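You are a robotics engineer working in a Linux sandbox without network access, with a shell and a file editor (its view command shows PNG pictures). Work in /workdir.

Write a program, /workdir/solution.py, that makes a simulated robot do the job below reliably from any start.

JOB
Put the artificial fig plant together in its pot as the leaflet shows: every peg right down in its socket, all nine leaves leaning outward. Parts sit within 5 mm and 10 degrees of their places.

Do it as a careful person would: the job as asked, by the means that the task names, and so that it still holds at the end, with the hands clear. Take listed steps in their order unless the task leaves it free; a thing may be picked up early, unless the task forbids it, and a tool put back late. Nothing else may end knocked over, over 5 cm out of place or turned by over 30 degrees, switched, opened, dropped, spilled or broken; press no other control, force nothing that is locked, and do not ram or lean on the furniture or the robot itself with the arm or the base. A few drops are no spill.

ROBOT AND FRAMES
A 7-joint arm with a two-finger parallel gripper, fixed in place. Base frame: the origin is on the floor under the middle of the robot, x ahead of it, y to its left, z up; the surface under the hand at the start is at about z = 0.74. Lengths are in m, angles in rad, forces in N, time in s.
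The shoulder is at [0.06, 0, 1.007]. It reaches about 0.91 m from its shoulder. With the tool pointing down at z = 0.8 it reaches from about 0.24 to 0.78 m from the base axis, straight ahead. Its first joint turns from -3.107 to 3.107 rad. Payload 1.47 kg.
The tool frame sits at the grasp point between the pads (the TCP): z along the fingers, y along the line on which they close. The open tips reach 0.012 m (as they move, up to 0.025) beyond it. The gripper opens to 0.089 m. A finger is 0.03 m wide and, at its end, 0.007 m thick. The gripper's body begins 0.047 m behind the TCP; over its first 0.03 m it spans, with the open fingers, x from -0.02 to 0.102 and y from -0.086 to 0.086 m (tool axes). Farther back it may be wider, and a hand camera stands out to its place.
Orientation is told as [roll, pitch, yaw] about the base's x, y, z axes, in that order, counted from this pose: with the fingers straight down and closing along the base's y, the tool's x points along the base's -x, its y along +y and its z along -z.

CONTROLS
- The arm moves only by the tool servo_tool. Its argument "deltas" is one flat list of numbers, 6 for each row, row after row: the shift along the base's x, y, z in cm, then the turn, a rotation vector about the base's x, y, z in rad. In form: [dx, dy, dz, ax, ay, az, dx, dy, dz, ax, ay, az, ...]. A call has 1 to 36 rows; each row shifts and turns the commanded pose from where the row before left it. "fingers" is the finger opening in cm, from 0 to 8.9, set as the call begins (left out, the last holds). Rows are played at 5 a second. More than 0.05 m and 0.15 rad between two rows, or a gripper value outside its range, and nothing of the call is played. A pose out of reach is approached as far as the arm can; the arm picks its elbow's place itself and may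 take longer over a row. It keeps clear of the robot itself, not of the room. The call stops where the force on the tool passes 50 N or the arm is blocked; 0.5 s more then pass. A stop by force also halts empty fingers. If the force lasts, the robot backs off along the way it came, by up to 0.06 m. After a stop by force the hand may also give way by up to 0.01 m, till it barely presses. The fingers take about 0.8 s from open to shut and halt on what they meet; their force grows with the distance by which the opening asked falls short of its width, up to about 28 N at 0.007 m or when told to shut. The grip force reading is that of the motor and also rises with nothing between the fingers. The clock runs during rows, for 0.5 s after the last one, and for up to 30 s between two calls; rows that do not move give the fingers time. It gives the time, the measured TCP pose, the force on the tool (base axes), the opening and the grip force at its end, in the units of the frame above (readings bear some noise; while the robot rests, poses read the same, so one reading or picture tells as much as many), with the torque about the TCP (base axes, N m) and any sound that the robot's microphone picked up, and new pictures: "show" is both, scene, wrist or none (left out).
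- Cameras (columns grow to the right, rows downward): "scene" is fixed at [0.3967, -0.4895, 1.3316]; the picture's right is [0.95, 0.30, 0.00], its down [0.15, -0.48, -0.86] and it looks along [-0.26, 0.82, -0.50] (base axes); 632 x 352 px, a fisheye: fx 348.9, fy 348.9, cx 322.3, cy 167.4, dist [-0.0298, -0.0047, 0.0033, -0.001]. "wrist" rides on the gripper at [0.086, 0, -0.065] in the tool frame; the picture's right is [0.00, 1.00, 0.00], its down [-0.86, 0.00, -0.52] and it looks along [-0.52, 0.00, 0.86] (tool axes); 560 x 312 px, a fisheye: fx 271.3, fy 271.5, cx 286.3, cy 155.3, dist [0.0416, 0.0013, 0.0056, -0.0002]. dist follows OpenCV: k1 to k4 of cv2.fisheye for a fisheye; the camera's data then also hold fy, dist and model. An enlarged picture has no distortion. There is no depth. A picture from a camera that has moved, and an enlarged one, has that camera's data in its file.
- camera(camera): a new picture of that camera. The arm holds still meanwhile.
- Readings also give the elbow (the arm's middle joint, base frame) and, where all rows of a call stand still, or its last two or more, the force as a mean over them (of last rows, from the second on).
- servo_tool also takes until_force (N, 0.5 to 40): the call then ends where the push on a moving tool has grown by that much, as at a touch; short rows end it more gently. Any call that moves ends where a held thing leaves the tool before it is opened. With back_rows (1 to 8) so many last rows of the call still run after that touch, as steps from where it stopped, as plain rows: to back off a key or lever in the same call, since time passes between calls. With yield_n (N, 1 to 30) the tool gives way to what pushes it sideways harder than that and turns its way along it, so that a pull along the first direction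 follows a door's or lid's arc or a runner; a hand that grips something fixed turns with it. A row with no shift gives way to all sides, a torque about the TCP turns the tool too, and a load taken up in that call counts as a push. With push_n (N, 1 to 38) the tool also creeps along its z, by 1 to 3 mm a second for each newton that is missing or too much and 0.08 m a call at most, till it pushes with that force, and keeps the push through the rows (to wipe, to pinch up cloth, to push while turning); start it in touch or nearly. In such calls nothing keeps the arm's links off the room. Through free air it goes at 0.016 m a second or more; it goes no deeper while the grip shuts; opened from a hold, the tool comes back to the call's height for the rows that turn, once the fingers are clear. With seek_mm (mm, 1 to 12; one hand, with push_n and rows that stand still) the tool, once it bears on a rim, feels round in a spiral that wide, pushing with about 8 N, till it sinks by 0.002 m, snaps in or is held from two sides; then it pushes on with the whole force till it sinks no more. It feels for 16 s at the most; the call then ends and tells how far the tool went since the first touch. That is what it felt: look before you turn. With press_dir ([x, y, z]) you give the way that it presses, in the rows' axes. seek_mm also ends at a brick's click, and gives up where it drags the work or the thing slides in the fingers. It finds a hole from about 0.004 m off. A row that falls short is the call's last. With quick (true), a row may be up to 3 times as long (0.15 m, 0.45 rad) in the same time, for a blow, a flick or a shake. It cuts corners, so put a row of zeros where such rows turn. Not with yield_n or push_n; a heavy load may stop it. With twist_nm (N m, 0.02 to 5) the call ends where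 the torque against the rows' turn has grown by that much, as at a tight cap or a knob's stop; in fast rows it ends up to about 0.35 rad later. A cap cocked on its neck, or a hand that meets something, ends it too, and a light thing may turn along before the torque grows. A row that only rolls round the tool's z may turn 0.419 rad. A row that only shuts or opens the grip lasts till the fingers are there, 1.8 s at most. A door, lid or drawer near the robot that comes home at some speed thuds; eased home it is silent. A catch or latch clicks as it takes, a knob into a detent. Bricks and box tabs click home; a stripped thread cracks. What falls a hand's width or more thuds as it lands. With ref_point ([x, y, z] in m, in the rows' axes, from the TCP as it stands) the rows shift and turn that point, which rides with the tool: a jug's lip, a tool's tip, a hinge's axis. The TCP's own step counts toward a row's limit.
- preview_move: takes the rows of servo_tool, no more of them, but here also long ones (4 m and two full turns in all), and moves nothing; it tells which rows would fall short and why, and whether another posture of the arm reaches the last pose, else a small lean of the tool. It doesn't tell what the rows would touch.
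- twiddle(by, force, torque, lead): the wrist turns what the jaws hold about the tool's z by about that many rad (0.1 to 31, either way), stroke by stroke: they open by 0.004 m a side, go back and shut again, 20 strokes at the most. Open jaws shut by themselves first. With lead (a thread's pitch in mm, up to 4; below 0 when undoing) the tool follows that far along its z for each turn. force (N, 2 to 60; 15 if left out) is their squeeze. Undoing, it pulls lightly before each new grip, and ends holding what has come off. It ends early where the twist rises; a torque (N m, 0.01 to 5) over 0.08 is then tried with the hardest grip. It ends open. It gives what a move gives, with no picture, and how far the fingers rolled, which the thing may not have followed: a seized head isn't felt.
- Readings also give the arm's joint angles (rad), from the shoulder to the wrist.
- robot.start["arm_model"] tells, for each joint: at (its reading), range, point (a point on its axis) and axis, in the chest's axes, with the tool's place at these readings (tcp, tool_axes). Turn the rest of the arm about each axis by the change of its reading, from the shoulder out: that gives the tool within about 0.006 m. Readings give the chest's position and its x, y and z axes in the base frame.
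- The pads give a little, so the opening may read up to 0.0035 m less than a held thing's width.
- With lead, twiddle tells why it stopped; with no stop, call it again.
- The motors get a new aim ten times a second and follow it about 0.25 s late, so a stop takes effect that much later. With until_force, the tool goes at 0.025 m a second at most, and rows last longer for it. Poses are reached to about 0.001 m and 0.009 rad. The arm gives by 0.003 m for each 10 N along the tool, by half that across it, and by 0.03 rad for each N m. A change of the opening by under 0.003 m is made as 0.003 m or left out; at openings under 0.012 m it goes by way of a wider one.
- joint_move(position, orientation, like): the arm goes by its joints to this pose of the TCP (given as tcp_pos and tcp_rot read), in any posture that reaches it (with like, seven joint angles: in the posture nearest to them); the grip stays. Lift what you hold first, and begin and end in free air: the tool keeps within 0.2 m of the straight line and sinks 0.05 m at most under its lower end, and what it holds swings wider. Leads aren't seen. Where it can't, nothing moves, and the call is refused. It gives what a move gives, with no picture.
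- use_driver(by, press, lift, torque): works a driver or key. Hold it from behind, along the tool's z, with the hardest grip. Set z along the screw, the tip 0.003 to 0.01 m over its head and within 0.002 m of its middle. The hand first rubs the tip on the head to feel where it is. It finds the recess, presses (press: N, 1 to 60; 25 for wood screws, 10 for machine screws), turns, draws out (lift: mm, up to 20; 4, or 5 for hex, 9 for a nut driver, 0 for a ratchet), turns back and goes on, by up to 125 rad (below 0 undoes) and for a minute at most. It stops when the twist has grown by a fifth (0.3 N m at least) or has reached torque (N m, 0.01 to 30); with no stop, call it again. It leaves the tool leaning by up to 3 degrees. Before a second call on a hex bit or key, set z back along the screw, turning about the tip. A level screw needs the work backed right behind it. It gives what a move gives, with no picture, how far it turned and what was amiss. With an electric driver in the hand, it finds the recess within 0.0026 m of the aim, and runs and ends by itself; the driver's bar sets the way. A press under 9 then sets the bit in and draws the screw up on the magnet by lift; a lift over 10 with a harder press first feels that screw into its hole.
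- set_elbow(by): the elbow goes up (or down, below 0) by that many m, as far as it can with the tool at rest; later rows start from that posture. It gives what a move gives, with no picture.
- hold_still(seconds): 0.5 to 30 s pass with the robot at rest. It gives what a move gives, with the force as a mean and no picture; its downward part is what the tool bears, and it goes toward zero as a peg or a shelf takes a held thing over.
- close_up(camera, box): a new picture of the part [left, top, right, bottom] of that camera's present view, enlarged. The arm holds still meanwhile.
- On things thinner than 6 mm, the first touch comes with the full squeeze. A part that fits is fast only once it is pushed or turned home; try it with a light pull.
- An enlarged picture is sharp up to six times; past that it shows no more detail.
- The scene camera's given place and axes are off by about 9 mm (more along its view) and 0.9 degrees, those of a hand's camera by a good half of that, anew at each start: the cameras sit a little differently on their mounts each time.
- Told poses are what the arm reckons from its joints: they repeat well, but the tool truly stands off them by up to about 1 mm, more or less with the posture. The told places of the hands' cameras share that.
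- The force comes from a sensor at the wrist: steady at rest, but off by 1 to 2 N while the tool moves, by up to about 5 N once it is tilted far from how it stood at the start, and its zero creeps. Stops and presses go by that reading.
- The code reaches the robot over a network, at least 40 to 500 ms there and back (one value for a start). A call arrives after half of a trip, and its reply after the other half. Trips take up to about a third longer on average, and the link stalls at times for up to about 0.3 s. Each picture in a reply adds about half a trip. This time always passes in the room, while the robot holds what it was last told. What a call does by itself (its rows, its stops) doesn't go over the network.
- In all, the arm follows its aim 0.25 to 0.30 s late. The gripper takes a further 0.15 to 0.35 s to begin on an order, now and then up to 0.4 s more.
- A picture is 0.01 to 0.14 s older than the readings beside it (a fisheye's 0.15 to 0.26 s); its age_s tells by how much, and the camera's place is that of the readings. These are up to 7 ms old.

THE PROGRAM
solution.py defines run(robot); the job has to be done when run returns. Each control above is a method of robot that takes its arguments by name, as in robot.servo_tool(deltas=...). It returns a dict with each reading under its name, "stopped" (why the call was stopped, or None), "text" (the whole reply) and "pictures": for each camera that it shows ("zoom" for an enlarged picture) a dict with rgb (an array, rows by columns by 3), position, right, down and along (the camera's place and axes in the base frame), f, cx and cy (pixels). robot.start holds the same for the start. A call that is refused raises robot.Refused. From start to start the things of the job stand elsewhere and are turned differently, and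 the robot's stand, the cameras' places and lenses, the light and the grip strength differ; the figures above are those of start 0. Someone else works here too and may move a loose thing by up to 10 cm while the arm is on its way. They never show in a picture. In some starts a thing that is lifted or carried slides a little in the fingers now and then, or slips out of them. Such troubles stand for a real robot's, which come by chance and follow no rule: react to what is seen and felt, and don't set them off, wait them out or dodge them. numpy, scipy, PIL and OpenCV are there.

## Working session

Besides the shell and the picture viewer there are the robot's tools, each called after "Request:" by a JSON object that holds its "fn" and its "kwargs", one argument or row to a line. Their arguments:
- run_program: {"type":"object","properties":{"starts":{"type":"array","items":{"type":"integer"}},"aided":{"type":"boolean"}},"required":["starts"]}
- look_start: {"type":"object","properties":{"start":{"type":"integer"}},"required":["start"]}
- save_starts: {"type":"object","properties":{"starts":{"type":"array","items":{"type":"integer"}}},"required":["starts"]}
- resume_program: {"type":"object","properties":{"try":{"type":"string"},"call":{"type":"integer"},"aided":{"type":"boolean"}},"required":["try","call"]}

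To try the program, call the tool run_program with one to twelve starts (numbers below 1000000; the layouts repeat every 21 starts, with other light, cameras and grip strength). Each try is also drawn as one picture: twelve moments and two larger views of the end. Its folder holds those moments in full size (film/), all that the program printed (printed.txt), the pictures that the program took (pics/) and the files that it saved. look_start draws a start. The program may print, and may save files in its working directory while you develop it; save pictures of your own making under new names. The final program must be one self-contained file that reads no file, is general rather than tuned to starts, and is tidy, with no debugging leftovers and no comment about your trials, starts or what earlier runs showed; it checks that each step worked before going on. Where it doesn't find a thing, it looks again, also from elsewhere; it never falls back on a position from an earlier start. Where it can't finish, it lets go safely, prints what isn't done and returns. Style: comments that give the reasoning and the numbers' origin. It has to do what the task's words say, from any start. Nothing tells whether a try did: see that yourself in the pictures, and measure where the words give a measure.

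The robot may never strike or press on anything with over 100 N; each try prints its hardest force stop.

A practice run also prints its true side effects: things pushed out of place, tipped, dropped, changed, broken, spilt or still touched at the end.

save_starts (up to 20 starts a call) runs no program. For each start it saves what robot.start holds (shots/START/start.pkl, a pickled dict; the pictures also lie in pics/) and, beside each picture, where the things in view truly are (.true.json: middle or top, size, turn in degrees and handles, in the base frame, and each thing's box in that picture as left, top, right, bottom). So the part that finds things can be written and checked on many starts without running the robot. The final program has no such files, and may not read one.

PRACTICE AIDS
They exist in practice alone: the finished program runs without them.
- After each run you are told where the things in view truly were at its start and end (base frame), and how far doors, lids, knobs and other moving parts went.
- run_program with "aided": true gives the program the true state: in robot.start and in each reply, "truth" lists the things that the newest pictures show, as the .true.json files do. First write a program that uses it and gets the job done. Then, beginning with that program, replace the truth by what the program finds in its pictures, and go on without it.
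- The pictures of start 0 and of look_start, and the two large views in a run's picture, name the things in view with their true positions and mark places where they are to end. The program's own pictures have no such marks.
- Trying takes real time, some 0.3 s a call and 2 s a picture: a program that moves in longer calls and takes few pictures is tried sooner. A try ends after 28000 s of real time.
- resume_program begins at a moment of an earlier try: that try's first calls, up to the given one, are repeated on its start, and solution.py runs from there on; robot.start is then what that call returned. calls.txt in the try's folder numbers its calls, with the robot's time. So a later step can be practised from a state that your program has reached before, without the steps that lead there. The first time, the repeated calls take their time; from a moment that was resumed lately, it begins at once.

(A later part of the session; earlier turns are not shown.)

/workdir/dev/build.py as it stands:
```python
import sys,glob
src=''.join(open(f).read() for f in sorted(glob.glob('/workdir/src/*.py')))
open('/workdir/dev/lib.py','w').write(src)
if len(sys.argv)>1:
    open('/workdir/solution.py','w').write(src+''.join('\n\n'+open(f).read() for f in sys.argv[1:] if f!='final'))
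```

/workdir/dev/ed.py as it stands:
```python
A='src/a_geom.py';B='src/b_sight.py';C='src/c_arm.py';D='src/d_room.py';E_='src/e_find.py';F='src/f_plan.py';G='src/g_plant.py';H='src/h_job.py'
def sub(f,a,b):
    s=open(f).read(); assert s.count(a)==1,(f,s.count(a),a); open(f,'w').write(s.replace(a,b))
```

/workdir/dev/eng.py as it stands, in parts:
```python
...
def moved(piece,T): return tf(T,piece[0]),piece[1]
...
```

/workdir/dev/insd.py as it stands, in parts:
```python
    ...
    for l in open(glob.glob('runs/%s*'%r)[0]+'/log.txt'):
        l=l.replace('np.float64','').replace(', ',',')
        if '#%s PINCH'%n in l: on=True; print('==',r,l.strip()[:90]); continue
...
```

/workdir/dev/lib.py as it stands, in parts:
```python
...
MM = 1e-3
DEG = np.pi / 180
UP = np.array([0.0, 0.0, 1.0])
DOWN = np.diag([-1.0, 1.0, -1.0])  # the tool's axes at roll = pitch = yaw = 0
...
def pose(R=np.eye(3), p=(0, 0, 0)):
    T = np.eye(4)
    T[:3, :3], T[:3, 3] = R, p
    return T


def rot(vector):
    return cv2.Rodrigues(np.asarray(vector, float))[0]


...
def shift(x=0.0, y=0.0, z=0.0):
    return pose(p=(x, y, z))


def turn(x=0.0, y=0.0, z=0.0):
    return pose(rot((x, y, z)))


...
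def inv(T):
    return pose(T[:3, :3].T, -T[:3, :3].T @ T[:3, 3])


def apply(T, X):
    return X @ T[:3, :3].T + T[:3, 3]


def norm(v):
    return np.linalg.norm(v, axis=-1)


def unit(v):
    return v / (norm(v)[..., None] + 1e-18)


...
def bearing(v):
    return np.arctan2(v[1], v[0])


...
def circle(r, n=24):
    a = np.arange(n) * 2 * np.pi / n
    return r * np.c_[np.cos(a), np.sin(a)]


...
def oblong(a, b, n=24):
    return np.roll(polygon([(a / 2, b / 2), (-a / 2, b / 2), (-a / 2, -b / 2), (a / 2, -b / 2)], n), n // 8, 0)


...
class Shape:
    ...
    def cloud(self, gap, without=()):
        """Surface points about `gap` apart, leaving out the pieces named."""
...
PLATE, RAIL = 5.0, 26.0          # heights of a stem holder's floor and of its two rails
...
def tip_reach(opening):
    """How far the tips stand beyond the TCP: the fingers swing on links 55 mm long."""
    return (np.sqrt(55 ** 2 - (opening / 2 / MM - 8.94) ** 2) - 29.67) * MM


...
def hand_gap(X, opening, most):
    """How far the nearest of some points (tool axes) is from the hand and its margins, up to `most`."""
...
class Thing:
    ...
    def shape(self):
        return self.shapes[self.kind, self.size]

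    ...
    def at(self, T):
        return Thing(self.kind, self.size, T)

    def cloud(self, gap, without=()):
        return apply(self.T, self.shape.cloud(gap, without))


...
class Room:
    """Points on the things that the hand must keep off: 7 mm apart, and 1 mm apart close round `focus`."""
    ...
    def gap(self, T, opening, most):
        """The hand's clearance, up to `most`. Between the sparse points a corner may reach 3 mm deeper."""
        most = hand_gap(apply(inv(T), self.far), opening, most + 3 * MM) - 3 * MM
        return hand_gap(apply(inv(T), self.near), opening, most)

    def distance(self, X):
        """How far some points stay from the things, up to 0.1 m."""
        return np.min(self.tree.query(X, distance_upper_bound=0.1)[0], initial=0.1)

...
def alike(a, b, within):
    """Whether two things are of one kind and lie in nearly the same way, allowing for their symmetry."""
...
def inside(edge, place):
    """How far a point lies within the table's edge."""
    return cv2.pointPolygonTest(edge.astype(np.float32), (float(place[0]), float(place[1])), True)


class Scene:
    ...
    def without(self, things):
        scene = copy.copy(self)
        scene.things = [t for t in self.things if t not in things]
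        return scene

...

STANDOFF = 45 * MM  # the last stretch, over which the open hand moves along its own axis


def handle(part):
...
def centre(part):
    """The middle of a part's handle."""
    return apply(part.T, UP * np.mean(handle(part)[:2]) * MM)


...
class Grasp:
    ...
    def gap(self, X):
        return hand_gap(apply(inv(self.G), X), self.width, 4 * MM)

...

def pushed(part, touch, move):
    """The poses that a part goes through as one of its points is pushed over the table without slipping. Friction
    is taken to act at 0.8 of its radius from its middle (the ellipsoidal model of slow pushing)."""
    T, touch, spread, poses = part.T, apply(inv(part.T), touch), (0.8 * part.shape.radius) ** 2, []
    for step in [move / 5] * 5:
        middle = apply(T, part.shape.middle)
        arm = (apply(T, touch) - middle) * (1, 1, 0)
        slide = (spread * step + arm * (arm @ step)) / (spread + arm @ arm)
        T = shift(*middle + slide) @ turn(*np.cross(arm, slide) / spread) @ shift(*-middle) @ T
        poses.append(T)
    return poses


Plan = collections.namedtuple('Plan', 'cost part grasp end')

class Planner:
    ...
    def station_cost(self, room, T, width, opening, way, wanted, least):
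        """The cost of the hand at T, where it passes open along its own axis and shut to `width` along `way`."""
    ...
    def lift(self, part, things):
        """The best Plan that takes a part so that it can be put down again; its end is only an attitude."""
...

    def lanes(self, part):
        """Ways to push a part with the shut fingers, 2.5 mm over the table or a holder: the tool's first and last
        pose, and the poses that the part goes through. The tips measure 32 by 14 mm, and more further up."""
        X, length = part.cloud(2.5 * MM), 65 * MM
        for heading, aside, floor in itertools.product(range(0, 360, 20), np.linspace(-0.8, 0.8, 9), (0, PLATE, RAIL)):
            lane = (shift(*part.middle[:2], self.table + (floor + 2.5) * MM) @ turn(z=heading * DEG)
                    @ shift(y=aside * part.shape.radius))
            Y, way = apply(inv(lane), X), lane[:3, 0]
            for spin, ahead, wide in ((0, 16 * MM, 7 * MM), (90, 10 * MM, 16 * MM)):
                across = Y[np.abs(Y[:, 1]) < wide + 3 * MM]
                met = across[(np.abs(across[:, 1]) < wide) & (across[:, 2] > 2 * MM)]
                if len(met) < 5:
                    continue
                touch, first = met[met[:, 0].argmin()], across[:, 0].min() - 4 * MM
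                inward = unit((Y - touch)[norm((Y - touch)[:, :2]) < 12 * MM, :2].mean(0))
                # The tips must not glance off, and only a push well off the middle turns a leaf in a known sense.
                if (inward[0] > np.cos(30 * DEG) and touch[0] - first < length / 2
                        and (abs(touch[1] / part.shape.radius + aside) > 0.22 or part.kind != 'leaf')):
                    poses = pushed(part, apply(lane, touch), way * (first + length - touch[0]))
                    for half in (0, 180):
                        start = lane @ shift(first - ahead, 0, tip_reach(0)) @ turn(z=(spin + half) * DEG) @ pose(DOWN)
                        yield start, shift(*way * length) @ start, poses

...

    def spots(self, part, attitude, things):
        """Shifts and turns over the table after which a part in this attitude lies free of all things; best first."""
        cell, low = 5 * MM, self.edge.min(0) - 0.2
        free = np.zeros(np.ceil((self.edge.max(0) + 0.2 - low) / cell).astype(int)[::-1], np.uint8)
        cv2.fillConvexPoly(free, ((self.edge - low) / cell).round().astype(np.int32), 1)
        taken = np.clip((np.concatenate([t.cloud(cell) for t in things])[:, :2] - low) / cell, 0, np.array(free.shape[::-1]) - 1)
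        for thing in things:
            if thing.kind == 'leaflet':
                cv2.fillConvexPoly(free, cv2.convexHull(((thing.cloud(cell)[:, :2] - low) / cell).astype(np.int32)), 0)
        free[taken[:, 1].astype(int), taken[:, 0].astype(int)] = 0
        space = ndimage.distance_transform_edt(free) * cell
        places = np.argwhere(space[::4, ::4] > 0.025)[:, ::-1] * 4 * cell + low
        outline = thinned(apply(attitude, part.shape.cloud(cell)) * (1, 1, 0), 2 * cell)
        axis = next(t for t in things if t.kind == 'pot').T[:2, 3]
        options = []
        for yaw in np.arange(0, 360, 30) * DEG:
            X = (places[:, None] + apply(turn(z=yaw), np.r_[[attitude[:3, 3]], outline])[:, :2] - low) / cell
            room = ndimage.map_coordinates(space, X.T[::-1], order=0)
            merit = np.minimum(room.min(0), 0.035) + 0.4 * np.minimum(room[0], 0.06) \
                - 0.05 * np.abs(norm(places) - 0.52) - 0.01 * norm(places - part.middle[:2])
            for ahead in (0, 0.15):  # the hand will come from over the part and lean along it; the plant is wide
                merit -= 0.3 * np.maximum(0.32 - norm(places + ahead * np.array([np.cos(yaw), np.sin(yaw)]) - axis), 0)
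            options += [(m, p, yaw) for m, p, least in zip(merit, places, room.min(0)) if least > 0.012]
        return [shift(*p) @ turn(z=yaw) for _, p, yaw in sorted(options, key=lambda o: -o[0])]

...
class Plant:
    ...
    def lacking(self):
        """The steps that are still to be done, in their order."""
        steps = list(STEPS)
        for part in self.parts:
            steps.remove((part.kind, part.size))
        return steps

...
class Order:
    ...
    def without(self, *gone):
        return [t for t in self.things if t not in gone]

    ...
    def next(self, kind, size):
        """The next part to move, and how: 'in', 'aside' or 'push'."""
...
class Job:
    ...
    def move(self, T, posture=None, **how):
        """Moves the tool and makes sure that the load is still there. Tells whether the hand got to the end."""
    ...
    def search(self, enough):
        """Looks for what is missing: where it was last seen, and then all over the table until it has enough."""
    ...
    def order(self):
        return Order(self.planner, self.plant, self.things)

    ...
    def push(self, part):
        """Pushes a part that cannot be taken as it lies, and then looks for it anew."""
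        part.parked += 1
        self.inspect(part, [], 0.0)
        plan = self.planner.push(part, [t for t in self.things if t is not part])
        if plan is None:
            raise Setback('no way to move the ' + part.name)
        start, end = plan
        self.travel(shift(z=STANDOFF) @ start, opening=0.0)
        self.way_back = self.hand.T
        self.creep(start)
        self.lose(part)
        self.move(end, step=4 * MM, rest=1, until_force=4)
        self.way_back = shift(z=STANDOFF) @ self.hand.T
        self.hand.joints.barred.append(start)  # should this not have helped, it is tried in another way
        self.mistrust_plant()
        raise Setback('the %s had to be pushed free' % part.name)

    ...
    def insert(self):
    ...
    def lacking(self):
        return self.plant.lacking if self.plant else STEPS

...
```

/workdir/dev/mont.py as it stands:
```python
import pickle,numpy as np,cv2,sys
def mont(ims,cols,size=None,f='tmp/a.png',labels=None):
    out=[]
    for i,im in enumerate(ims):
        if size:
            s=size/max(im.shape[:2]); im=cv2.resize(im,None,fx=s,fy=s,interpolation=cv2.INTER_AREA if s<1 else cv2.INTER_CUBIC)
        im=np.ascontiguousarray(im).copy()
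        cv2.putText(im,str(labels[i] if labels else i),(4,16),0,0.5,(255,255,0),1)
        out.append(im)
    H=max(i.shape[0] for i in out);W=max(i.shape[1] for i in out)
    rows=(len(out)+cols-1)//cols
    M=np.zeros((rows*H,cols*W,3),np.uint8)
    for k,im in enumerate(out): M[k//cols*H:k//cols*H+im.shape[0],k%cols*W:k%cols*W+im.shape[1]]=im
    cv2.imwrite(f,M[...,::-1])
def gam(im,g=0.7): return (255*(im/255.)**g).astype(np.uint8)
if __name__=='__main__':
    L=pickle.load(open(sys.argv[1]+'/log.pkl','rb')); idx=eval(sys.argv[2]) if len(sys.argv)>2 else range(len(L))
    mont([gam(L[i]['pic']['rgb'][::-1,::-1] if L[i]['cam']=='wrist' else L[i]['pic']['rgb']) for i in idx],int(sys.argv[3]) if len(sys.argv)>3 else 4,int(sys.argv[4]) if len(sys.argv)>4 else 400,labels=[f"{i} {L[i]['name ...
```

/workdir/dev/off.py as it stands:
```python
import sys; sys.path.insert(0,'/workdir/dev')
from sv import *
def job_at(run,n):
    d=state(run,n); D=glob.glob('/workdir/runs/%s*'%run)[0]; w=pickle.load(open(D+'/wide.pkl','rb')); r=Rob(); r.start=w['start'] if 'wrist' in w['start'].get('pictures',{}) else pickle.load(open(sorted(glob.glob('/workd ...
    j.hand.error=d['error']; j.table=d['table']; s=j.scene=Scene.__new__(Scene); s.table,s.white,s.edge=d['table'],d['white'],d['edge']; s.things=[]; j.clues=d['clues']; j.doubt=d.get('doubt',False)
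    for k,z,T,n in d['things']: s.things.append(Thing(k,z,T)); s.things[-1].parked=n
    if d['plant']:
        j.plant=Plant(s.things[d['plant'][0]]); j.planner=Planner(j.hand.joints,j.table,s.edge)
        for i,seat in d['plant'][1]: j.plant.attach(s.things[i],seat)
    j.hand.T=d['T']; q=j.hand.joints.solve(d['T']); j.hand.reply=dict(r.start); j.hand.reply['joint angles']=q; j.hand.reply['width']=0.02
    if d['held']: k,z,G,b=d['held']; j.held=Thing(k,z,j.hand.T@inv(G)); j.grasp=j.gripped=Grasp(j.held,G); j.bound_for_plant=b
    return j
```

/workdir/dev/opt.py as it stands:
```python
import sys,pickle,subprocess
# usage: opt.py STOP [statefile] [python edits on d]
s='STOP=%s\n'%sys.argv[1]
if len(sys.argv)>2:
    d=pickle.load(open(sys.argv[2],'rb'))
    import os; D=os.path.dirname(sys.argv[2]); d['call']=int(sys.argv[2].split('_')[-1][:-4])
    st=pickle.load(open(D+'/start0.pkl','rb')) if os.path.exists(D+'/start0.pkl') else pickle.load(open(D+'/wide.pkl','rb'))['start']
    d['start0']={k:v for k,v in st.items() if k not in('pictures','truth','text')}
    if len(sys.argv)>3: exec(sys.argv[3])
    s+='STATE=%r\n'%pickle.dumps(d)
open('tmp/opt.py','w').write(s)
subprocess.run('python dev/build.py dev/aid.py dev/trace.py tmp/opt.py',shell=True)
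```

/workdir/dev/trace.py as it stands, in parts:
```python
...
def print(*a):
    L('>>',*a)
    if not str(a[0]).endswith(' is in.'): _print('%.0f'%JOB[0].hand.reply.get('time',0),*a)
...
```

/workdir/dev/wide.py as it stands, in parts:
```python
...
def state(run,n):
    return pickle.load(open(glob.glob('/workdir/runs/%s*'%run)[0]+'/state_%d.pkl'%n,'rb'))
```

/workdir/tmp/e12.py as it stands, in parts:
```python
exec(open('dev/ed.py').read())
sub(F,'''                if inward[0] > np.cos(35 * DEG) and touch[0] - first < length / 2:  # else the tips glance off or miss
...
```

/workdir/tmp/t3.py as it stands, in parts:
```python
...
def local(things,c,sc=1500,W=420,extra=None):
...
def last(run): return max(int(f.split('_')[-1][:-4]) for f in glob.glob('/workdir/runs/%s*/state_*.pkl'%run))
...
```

View /workdir/tmp/a.png

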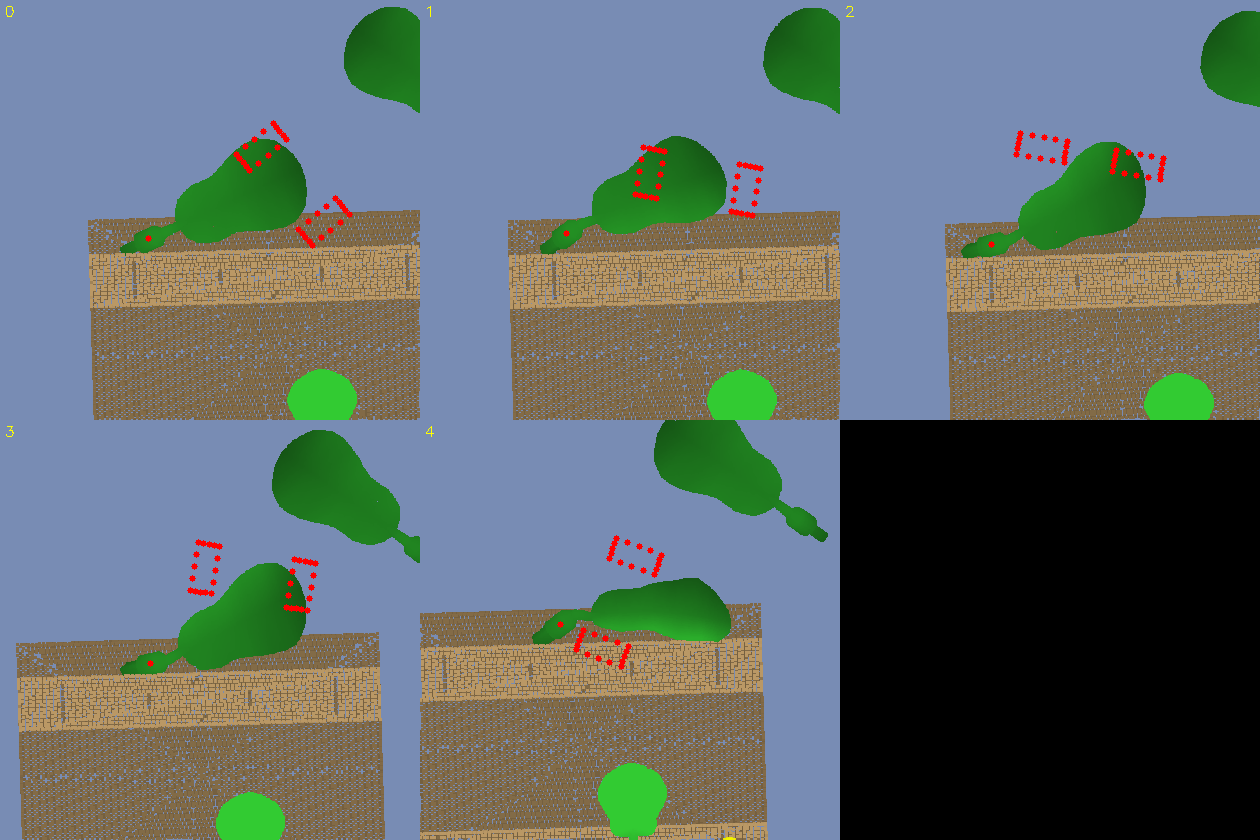

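```bash
cd /workdir && cat > tmp/e13.py <<'EOF'
exec(open('dev/ed.py').read())
s=open(F).read()
a=s.index("def pushed("); b=s.index("Plan = collections")
s=s[:a]+'''def pushed(part, lane, wide, grip):
    """Where a part ends as a flat front, twice `wide` across, goes along a lane's x and meets what is higher than
    the lane. The force leans from the outline's normal by `grip` at most. The table's friction is taken to act at
    0.8 of the part's radius from its middle (the ellipsoidal model of slow pushing)."""
    T, stride = inv(lane) @ part.T, 5 * MM
    points = part.shape.cloud(2.5 * MM)
    points = points[apply(T, points)[:, 2] > MM]
    for front in np.arange(stride, PUSH + MM, stride):
        X, middle = apply(T, points) * (1, 1, 0), apply(T, part.shape.middle) * (1, 1, 0)
        met = X[(np.abs(X[:, 1]) < wide) & (np.abs(X[:, 0] - front + stride) < stride)]
        if len(met):
            touch = met.mean(0)
            normal = unit((X - touch)[norm(X - touch) < 12 * MM].sum(0) + (MM, 0, 0))
            force = rot(UP * np.clip(-bearing(normal), -grip, grip)) @ normal
            spin = np.cross(touch - middle, force) / (0.8 * part.shape.radius) ** 2
            size = (front - met[:, 0].min()) * max(normal[0], 0) / max((force + np.cross(spin, touch - middle)) @ normal, 0.5)
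            T = shift(*middle + size * force) @ turn(*size * spin) @ shift(*-middle) @ T
    return part.at(lane @ T)


'''+s[b:]
s=s.replace('''STANDOFF = 45 * MM  # the last stretch, over which the open hand moves along its own axis
''','''STANDOFF = 45 * MM  # the last stretch, over which the open hand moves along its own axis
PUSH = 65 * MM      # the length of a push; it swings a leaf by about 30 degrees
''')
a=s.index("    def lanes("); b=s.index("    def spots(")
s=s[:a]+'''    def lanes(self, part, room):
        """Ways to push a part with the shut fingers, 2.5 mm over the table or a holder: the tool's first and last
        pose, and where the part ends with no friction at the tips and with much. The tips measure 32 by 14 mm,
        and more further up."""
        X = part.cloud(2.5 * MM)
        for heading, aside, floor in itertools.product(range(0, 360, 15), np.linspace(-0.8, 0.8, 11), (0, PLATE, RAIL)):
            lane = (shift(*part.middle[:2], self.table + (floor + 2.5) * MM) @ turn(z=heading * DEG)
                    @ shift(y=aside * part.shape.radius))
            Y = apply(inv(lane), X)
            for spin, ahead, wide in ((0, 16 * MM, 7 * MM), (90, 10 * MM, 16 * MM)):
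                across = Y[np.abs(Y[:, 1]) < wide + 3 * MM]
                if (across[:, 2] > 3 * MM).sum() < 8:
                    continue
                front = lane @ shift(across[:, 0].min() - 4 * MM)
                start = front @ shift(-ahead, 0, tip_reach(0)) @ turn(z=spin * DEG) @ pose(DOWN)
                if room.gap(start, 0.0, MM) > -3 * MM and hand_gap(apply(inv(start), X), 0.0, 2 * MM) > 1.5 * MM:
                    outcomes = [pushed(part, front, wide, grip * DEG) for grip in (0, 30)]
                    for T in (start, start @ turn(z=np.pi)):
                        yield T, shift(*lane[:3, 0] * PUSH) @ T, outcomes

    def push(self, part, things):
        """The tool's first and last pose for a push after which a part can likely be taken, or None."""
        room, others = Room(things, self.table), cKDTree(np.concatenate([t.cloud(2.5 * MM) for t in things]))

        @functools.lru_cache()
        def crowding(moved):
            """The cost of the part running into other things (not what it lies on), or ending near them."""
            if inside(self.edge, moved.middle) < min(inside(self.edge, part.middle), part.shape.radius):
                return np.inf
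            gaps = others.query(moved.cloud(2.5 * MM) + UP * 5 * MM, distance_upper_bound=2 * MM)[0]
            return 0.05 * np.isfinite(gaps).sum() - 150 * min(room.distance(centre(moved) + UP * 0.012), 0.05)

        options = [(max(map(crowding, lane[2])), *lane) for lane in self.lanes(part, room)]
        best, seen = (np.inf, None), []
        for cost, start, end, outcomes in sorted(options, key=lambda option: option[0]):
            if len(seen) < 10 and not any(alike(outcomes[0], other, 6 * MM) for other in seen):
                for A, B in ((start, end), (end, start)):
                    if cost < np.inf:
                        near = Room(things, self.table, apply(A, UP * tip_reach(0)))
                        cost += self.station_cost(near, A, 0.0, 0.0, unit((B - A)[:3, 3]), 3, 1)
                if cost < np.inf:
                    seen.append(outcomes[0])
                    cost += sum(plan.cost / 2 if plan else 10 for plan in (self.lift(o, things) for o in outcomes))
                    best = min(best, (cost, (start, end)), key=lambda option: option[0])
        return best[1]

'''+s[b:]
open(F,'w').write(s)
EOF
python tmp/e13.py && python dev/build.py && cat > tmp/a3.py <<'EOF'
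import sys; sys.path.insert(0,'/workdir/tmp')
from t3 import *
def show(j,p,plan,things):
    ex=[centre(p)]; outs=[]
    if plan:
        s,e=plan
        for T in (s,e): ex+=list(apply(T,np.c_[oblong(32,14,16),np.full(16,24.6)]*MM))
        outs=[l[2] for l in j.planner.lanes(p,Room(things,j.table)) if np.allclose(l[0],s) and np.allclose(l[1],e)][0]
    im=local(things+[p],p.middle,extra=ex); c=p.middle
    for o,col in zip(outs,((255,255,0),(0,255,255))):
        X=o.cloud(1*MM); m=np.zeros((420,420),np.uint8); u=np.c_[210-(X[:,1]-c[1])*1500,210-(X[:,0]-c[0])*1500].astype(int)
        for q in u: cv2.circle(m,tuple(q.tolist()),2,1,-1)
        cv2.drawContours(im,cv2.findContours(m,0,1)[0],-1,col,1)
    return im
if __name__=='__main__':
  ims=[]
  for run,n in (('026_start54',447),('026_start54',500),('027_start54',last('027_start54')),('028_start54',500),('028_start54',527)):
    j=job_at(run,n); o=j.order(); p,how=o.next(*j.lacking[0]); print(p.name,how)
    t0=time.time(); plan=j.planner.push(p,o.without(p)); print(plan and (plan[0][:3,3].round(3),plan[1][:3,3].round(3)),time.time()-t0)
    ims.append(show(j,p,plan,o.without(p)))
  mont(ims,3,420)
EOF
python tmp/a3.py
```

```text
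medium leaf push
(array([ 0.568, -0.447,  0.772]), array([ 0.568, -0.382,  0.772])) 11.465718984603882
medium leaf push
(array([ 0.579, -0.448,  0.772]), array([ 0.562, -0.385,  0.772])) 12.84831166267395
medium leaf push
(array([ 0.571, -0.436,  0.772]), array([ 0.571, -0.371,  0.772])) 9.325856447219849
medium leaf push
(array([ 0.577, -0.385,  0.767]), array([ 0.61 , -0.441,  0.767])) 13.467604398727417
medium leaf push
(array([ 0.523, -0.45 ,  0.793]), array([ 0.585, -0.467,  0.793])) 15.226547718048096
```

View /workdir/tmp/a.png

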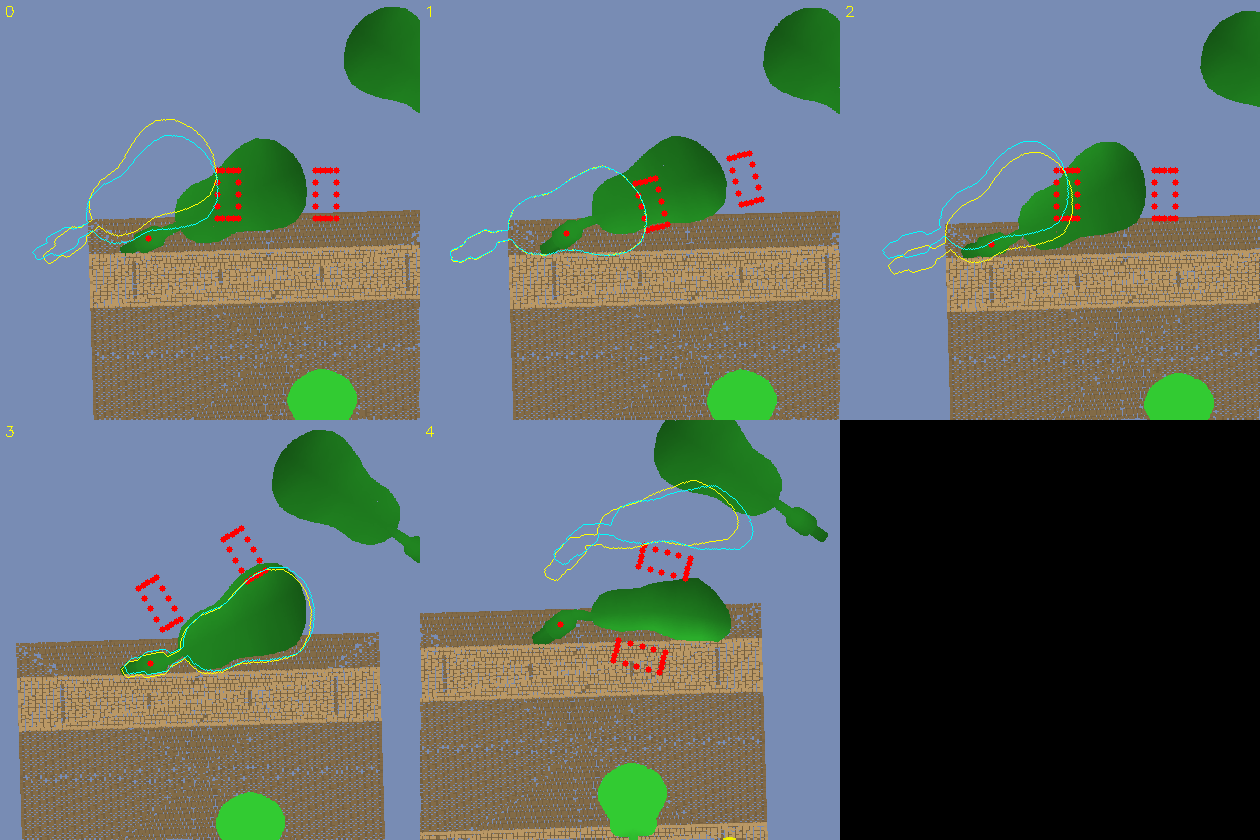

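```bash
cd /workdir && cat > tmp/e14.py <<'EOF'
exec(open('dev/ed.py').read())
sub(F,'''                    for T in (start, start @ turn(z=np.pi)):
                        yield T, shift(*lane[:3, 0] * PUSH) @ T, outcomes
''','''                    if all(norm(moved.middle - part.middle) > PUSH / 3 for moved in outcomes):  # no mere graze
                        for T in (start, start @ turn(z=np.pi)):
                            yield T, shift(*lane[:3, 0] * PUSH) @ T, outcomes
''')
EOF
python tmp/e14.py && python dev/build.py && python tmp/a3.py && python dev/opt.py 3 runs/026_start54/state_447.pkl && echo "Job.PATIENCE=4" >> solution.py
```

```text
medium leaf push
(array([ 0.568, -0.447,  0.772]), array([ 0.568, -0.382,  0.772])) 13.176924467086792
medium leaf push
(array([ 0.579, -0.448,  0.772]), array([ 0.562, -0.385,  0.772])) 12.744431972503662
medium leaf push
(array([ 0.571, -0.436,  0.772]), array([ 0.571, -0.371,  0.772])) 9.150708198547363
medium leaf push
(array([ 0.573, -0.502,  0.772]), array([ 0.605, -0.445,  0.772])) 14.528902769088745
medium leaf push
(array([ 0.523, -0.45 ,  0.793]), array([ 0.585, -0.467,  0.793])) 18.001859426498413
```

View /workdir/tmp/a.png

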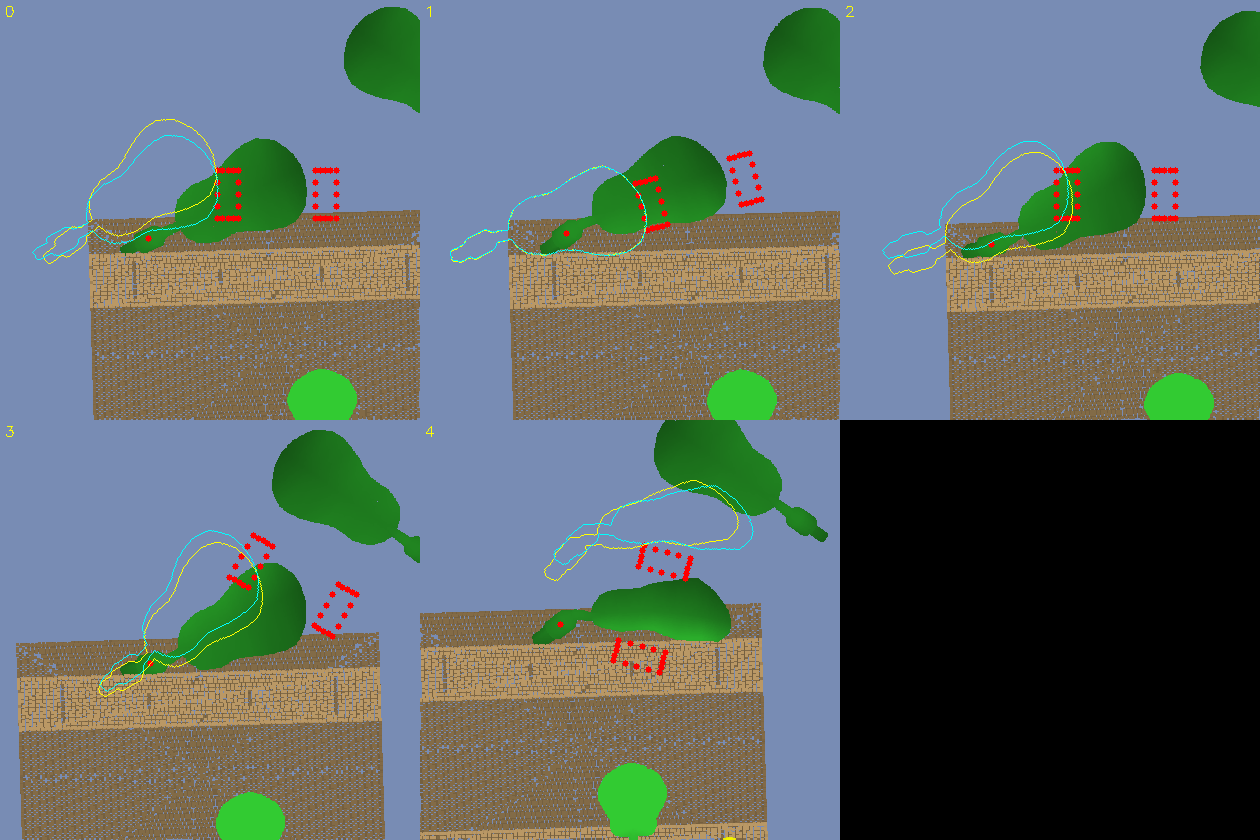

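Request:
{"fn": "resume_program", "kwargs": {
  "try": "026_start54",
  "call": 447,
  "aided": true
}}

```text
start 54: the program ran to its end; ended at 888 s after 171 calls; force stops 0; side effects: none; picture: runs/029_start54/film.png
truly, at the start (base frame, m): white plant pot middle [0.557, -0.105, 0.784], turned -54.0 degrees; gravel bed middle [0.359, -0.004, 0.748], turned 98.0 degrees; long trunk piece middle [0.598, 0.041, 0.787], turned -128.0 degrees; large plastic leaf middle [0.722, 0.059, 0.797], turned 11.0 degrees; large plastic leaf middle [0.705, 0.146, 0.797], turned 11.0 degrees; large plastic leaf middle [0.497, 0.412, 0.744], turned 16.0 degrees; medium trunk piece middle [0.362, 0.442, 0.777], turned -139.0 degrees; medium plastic leaf middle [0.609, -0.245, 0.744], turned -8.0 degrees; medium plastic leaf middle [0.557, -0.371, 0.747], turned -65.0 degrees; medium plastic leaf middle [0.638, -0.52, 0.744], turned 55.0 degrees; short trunk piece middle [0.394, 0.14, 0.774], turned -77.0 degrees; small plastic leaf middle [0.436, -0.1, 0.744], turned 56.0 degrees; small plastic leaf middle [0.29, -0.383, 0.736], turned -180.0 degrees; small plastic leaf middle [0.418, -0.445, 0.797], turned 2.0 degrees; plastic bud middle [0.393, -0.51, 0.784], turned -88.0 degrees; stem holder middle [0.463, -0.412, 0.753], turned -88.0 degrees
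truly, at the end (base frame, m): white plant pot middle [0.557, -0.105, 0.784], turned -54.0 degrees; gravel bed middle [0.556, -0.105, 0.82], turned 104.0 degrees; long trunk piece middle [0.562, -0.111, 0.852], turned -54.0 degrees; large plastic leaf middle [0.594, -0.019, 0.905], turned 66.0 degrees; large plastic leaf middle [0.705, 0.146, 0.797], turned 11.0 degrees; large plastic leaf middle [0.497, 0.412, 0.744], turned 16.0 degrees; medium trunk piece middle [0.362, 0.442, 0.777], turned -139.0 degrees; medium plastic leaf middle [0.461, 0.31, 0.744], turned 0.0 degrees; medium plastic leaf middle [0.663, 0.375, 0.744], turned 120.0 degrees; medium plastic leaf middle [0.638, -0.52, 0.744], turned 55.0 degrees; short trunk piece middle [0.394, 0.14, 0.774], turned -77.0 degrees; small plastic leaf middle [0.349, 0.276, 0.744], turned -59.0 degrees; small plastic leaf middle [0.29, -0.383, 0.736], turned -180.0 degrees; small plastic leaf middle [0.418, -0.445, 0.797], turned 2.0 degrees; stem holder middle [0.602, 0.125, 0.753], turned -79.0 degrees
637 Setback: the medium leaf had to be pushed free.
693 Setback: the medium leaf had to be pushed free.
750 Setback: the medium leaf had to be pushed free.
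lacking 11 cpu 49
```

```bash
cd /workdir; grep -E "PUSH|until_force': 4|truth medium pl|TAKE|PINCH|PARK|>>" runs/029_start54/log.txt | sed 's/np.float64//g; s/, /,/g; s/  */ /g; s/q \[.*//; s/stopped in row \([0-9]*\).*/STOP\1/' | cut -c1-140 | head -24; ls runs/029_start54/*.pkl; cat > tmp/a4.py <<'EOF'
import sys; sys.path.insert(0,'/workdir/tmp')
from a3 import *
ims=[]; run=sys.argv[1]
for n in eval(sys.argv[2]):
    j=job_at(run,n); o=j.order(); p,how=o.next(*j.lacking[0]); print(p.name,how)
    plan=j.planner.push(p,o.without(p)) if how=='push' else None
    ims.append(show(j,p,plan,o.without(p)))
mont(ims,3,420)
EOF
python tmp/a4.py 029_start54 "sorted(int(f.split('_')[-1][:-4]) for f in glob.glob('runs/029_start54/state*'))[1:4]"
```

```text
 601.1 #448 PUSH medium leaf [ 0.536 -0.324 0.755] tilt 54
 601.1 #449 truth medium plastic leaf [0.461,0.31,0.744] 52
 601.1 #449 truth medium plastic leaf [0.557,-0.371,0.747] 54
 601.1 #449 truth medium plastic leaf [0.638,-0.52,0.744] 52
 634.7 #460 servo 18 {'until_force': 4} p [0.5669,-0.4291,0.7678] F [-0.1,0.1,0.4] w 0.0 STOP9
 634.7 #460 truth medium plastic leaf [0.559,-0.353,0.747] 56
 637.2 #460 >> Setback: the medium leaf had to be pushed free.
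 637.2 #460 >> The long trunk is in.
 664.4 #482 PUSH medium leaf [ 0.538 -0.307 0.756] tilt 56
 690.2 #491 servo 18 {'until_force': 4} p [0.5701,-0.407,0.7676] F [0.3,0.0,0.2] w 0.0 STOP9
 690.2 #491 truth medium plastic leaf [0.557,-0.331,0.745] 54
 692.9 #491 >> Setback: the medium leaf had to be pushed free.
 720.2 #513 PUSH medium leaf [ 0.533 -0.287 0.751] tilt 54
 747.6 #523 servo 18 {'until_force': 4} p [0.5684,-0.3847,0.7677] F [0.4,0.1,0.5] w 0.0 STOP10
 747.6 #523 truth medium plastic leaf [0.556,-0.31,0.745] 55
 750.3 #523 >> Setback: the medium leaf had to be pushed free.
 796.4 #560 TAKE medium leaf [ 0.529 -0.267 0.751] tilt 54 False
 817.1 #575 PINCH medium leaf [ 0.529 -0.267 0.751] tilt 54 spin -24 pitch 48
 818.8 #577 truth medium plastic leaf [0.556,-0.31,0.79] 54
 821.2 #578 PARK
 821.2 #579 truth medium plastic leaf [0.556,-0.31,0.927] 54
 826.1 #580 truth medium plastic leaf [0.643,-0.043,0.926] 54
 829.5 #581 truth medium plastic leaf [0.665,0.374,0.927] 52
 833.0 #583 truth medium plastic leaf [0.664,0.374,0.789] 52
runs/029_start54/start0.pkl
runs/029_start54/state_482.pkl
runs/029_start54/state_513.pkl
runs/029_start54/state_540.pkl
runs/029_start54/state_560.pkl
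runs/029_start54/state_589.pkl
runs/029_start54/state_617.pkl
runs/029_start54/wide.pkl
medium leaf push
large leaf in
medium leaf aside
```

View /workdir/tmp/a.png

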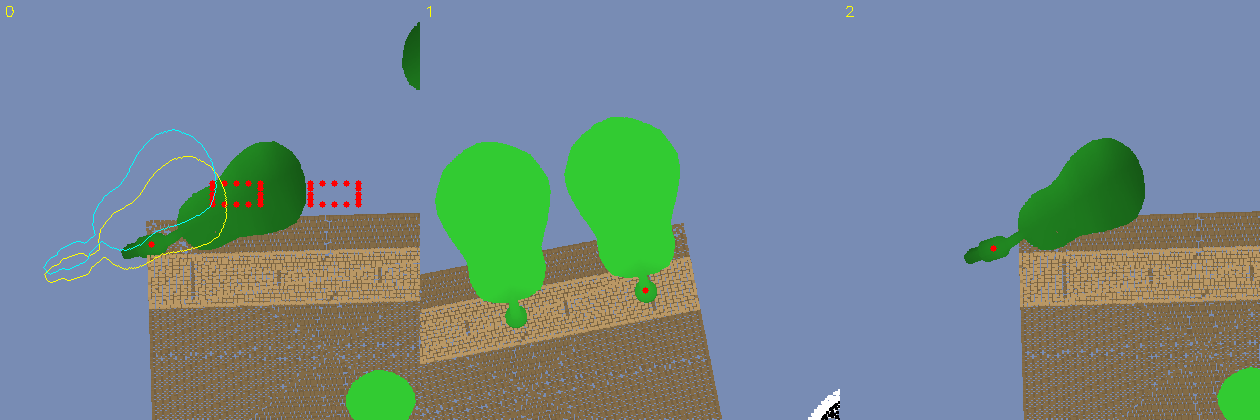

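```bash
cd /workdir && python - <<'EOF'
exec(open('dev/ed.py').read())
sub(H,"self.move(end, step=4 * MM, rest=1, until_force=4)","self.move(end, step=4 * MM, rest=1, until_force=10)")
EOF
cat > tmp/a5.py <<'EOF'
import sys,re; sys.path.insert(0,'/workdir/tmp')
from t3 import *
rng=np.random.default_rng(0); Z=rng.normal(size=(200,2))
def risk(edge,pot,p,top):
    h=max(p[2]-0.03-0.74,0); L=p[:2]+Z*(0.35*h+0.005)
    return np.mean([inside(edge,l)<0.01 for l in L]), float(norm(p[:2]-pot)<top)
for D in sorted(glob.glob('runs/%s*'%sys.argv[1])):
    d=state(D.split('/')[1],last(D.split('/')[1])); edge=d['edge']; pot=[T for k,z,T,n in d['things'] if k=='pot'][0][:2,3]
    held=False; prev=None; acc=collections.defaultdict(lambda:np.zeros(5)); mode='in'; cur=np.zeros(5); n=0
    for l in open(D+'/log.txt'):
        if ' PINCH' in l: held=True; prev=None; cur=np.zeros(5); cur[4]=1
        if ' PARK' in l: mode='park'
        if ' INSERT' in l: mode='in'
        if ' is in.' in l: n+=1
        if ' LET_GO' in l or 'slipped' in l: held=False; acc[mode]+=cur
        m=re.search(r'(servo|joint) \d+ \{.*\} p (\[[^\]]*\])',l)
        if m and held:
            p=np.array(eval(m[2]))
            if prev is not None:
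                for f in (np.arange(6)+0.5)/6:
                    q=prev+(p-prev)*f; w=norm(p-prev)/6; r=risk(edge,pot,q,0.06 if n<3 else 0.14); cur[:4]+=w*np.array([1,r[0],r[1],q[2]-0.77])
            prev=p
    tot=sum(a[0] for a in acc.values())
    print(D[5:],'total %.1f m'%tot,*['%s n=%d len %.1f off %.3f plant %.2f h %.2f;'%(k,a[4],a[0],a[1]/tot,a[2]/tot,a[3]/a[0]) for k,a in acc.items()])
EOF
python tmp/a5.py 026
```

```text
026_start44 total 12.4 m in n=14 len 9.8 off 0.028 plant 0.25 h 0.22; park n=4 len 2.6 off 0.004 plant 0.01 h 0.12;
026_start49 total 11.6 m in n=14 len 9.1 off 0.037 plant 0.27 h 0.23; park n=4 len 2.5 off 0.013 plant 0.00 h 0.14;
026_start54 total 2.4 m in n=2 len 0.7 off 0.001 plant 0.09 h 0.13; park n=2 len 1.6 off 0.009 plant 0.06 h 0.13;
026_start55 total 12.0 m in n=12 len 7.7 off 0.024 plant 0.24 h 0.22; park n=4 len 4.3 off 0.033 plant 0.05 h 0.24;
026_start56 total 10.8 m in n=14 len 9.1 off 0.053 plant 0.29 h 0.23; park n=2 len 1.6 off 0.004 plant 0.01 h 0.14;
026_start58 total 14.0 m in n=14 len 10.5 off 0.039 plant 0.23 h 0.24; park n=6 len 3.5 off 0.013 plant 0.02 h 0.17;
```

```bash
cd /workdir && grep -E "TAKE|PUSH|DRAG|stopped in" runs/026_start55/log.txt | tail -14 | cut -c1-150; grep "things" runs/026_start55/log.txt | tail -3 | cut -c1-400; python - <<'EOF'
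import sys; sys.path.insert(0,'/workdir/tmp')
from t3 import *
d=state('026_start55',last('026_start55')); print(d['edge'].round(2).tolist())
for k,z,T,n in d['things']:
    if k=='leaflet': print(T.round(3))
EOF
grep "truth.*leaflet" runs/026_start55/log.txt | cut -c1-120
```

```text
1106.1 #725    servo 21 {'until_force': 5} p [0.4754, 0.321, 1.0075] F [-0.5, -0.6, 0.9] w 0.0124 stopped in row 21: the force on the tool changed by 
1117.1 #729 TAKE small leaf [ 0.721 -0.029  0.752] tilt 64 False
1152.3 #752    servo 11 {} p [0.0273, 0.5693, 0.8236] F [-0.4, -0.4, 0.1] w 0.0 stopped in row 9: the held thing left the tool; the commande  q [1.53,
1380.1 #912 TAKE small leaf [0.857 0.279 0.771] tilt 138 False
1410.0 #928 TAKE small leaf [0.857 0.279 0.772] tilt 139 False
1444.3 #944 TAKE small leaf [0.858 0.28  0.77 ] tilt 138 False
1478.8 #960 TAKE small leaf [0.857 0.279 0.771] tilt 139 False
1514.3 #976 TAKE small leaf [0.793 0.27  0.772] tilt 70 False
1563.9 #998 TAKE small leaf [0.831 0.286 0.773] tilt 141 False
1590.0 #1012 TAKE small leaf [0.857 0.278 0.772] tilt 138 False
1623.7 #1028 TAKE small leaf [0.804 0.255 0.823] tilt 103 False
1644.0 #1038 TAKE small leaf [0.823 0.28  0.783] tilt 84 False
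1671.5 #1053 DRAG small leaf [0.92  0.352 0.775] tilt 115
1671.5 #1053 DRAG small leaf [0.92  0.352 0.775] tilt 115
1623.7 #1028   things holder [0.227 0.515 0.751] 0; holder [0.671 0.038 0.751] 0; bud [ 0.693 -0.08   0.781] 0; small leaf [0.825 0.272 0.793] 103; missing [('leaflet', None)]
1644.0 #1038   things holder [0.227 0.515 0.751] 0; holder [0.671 0.038 0.751] 0; bud [ 0.693 -0.08   0.781] 0; small leaf [0.856 0.289 0.763] 84; missing [('leaflet', None)]
1671.5 #1053   things holder [0.227 0.515 0.751] 0; holder [0.671 0.038 0.751] 0; bud [ 0.693 -0.08   0.781] 0; small leaf [0.899 0.319 0.781] 115; missing [('leaflet', None)]
[[1.19, 0.21], [1.17, 0.26], [1.16, 0.27], [1.15, 0.28], [0.35, 1.07], [0.11, 0.84], [0.08, 0.81], [0.06, 0.79], [-0.01, 0.72], [-0.13, 0.6], [-0.13, 0.59], [-0.09, 0.54], [-0.08, 0.53], [0.65, -0.2], [0.67, -0.22], [0.73, -0.27], [0.74, -0.27], [1.07, 0.06], [1.14, 0.13], [1.17, 0.17], [1.19, 0.2]]
  45.5 #38       truth leaflet [0.826, 0.437, 0.873] 0
```

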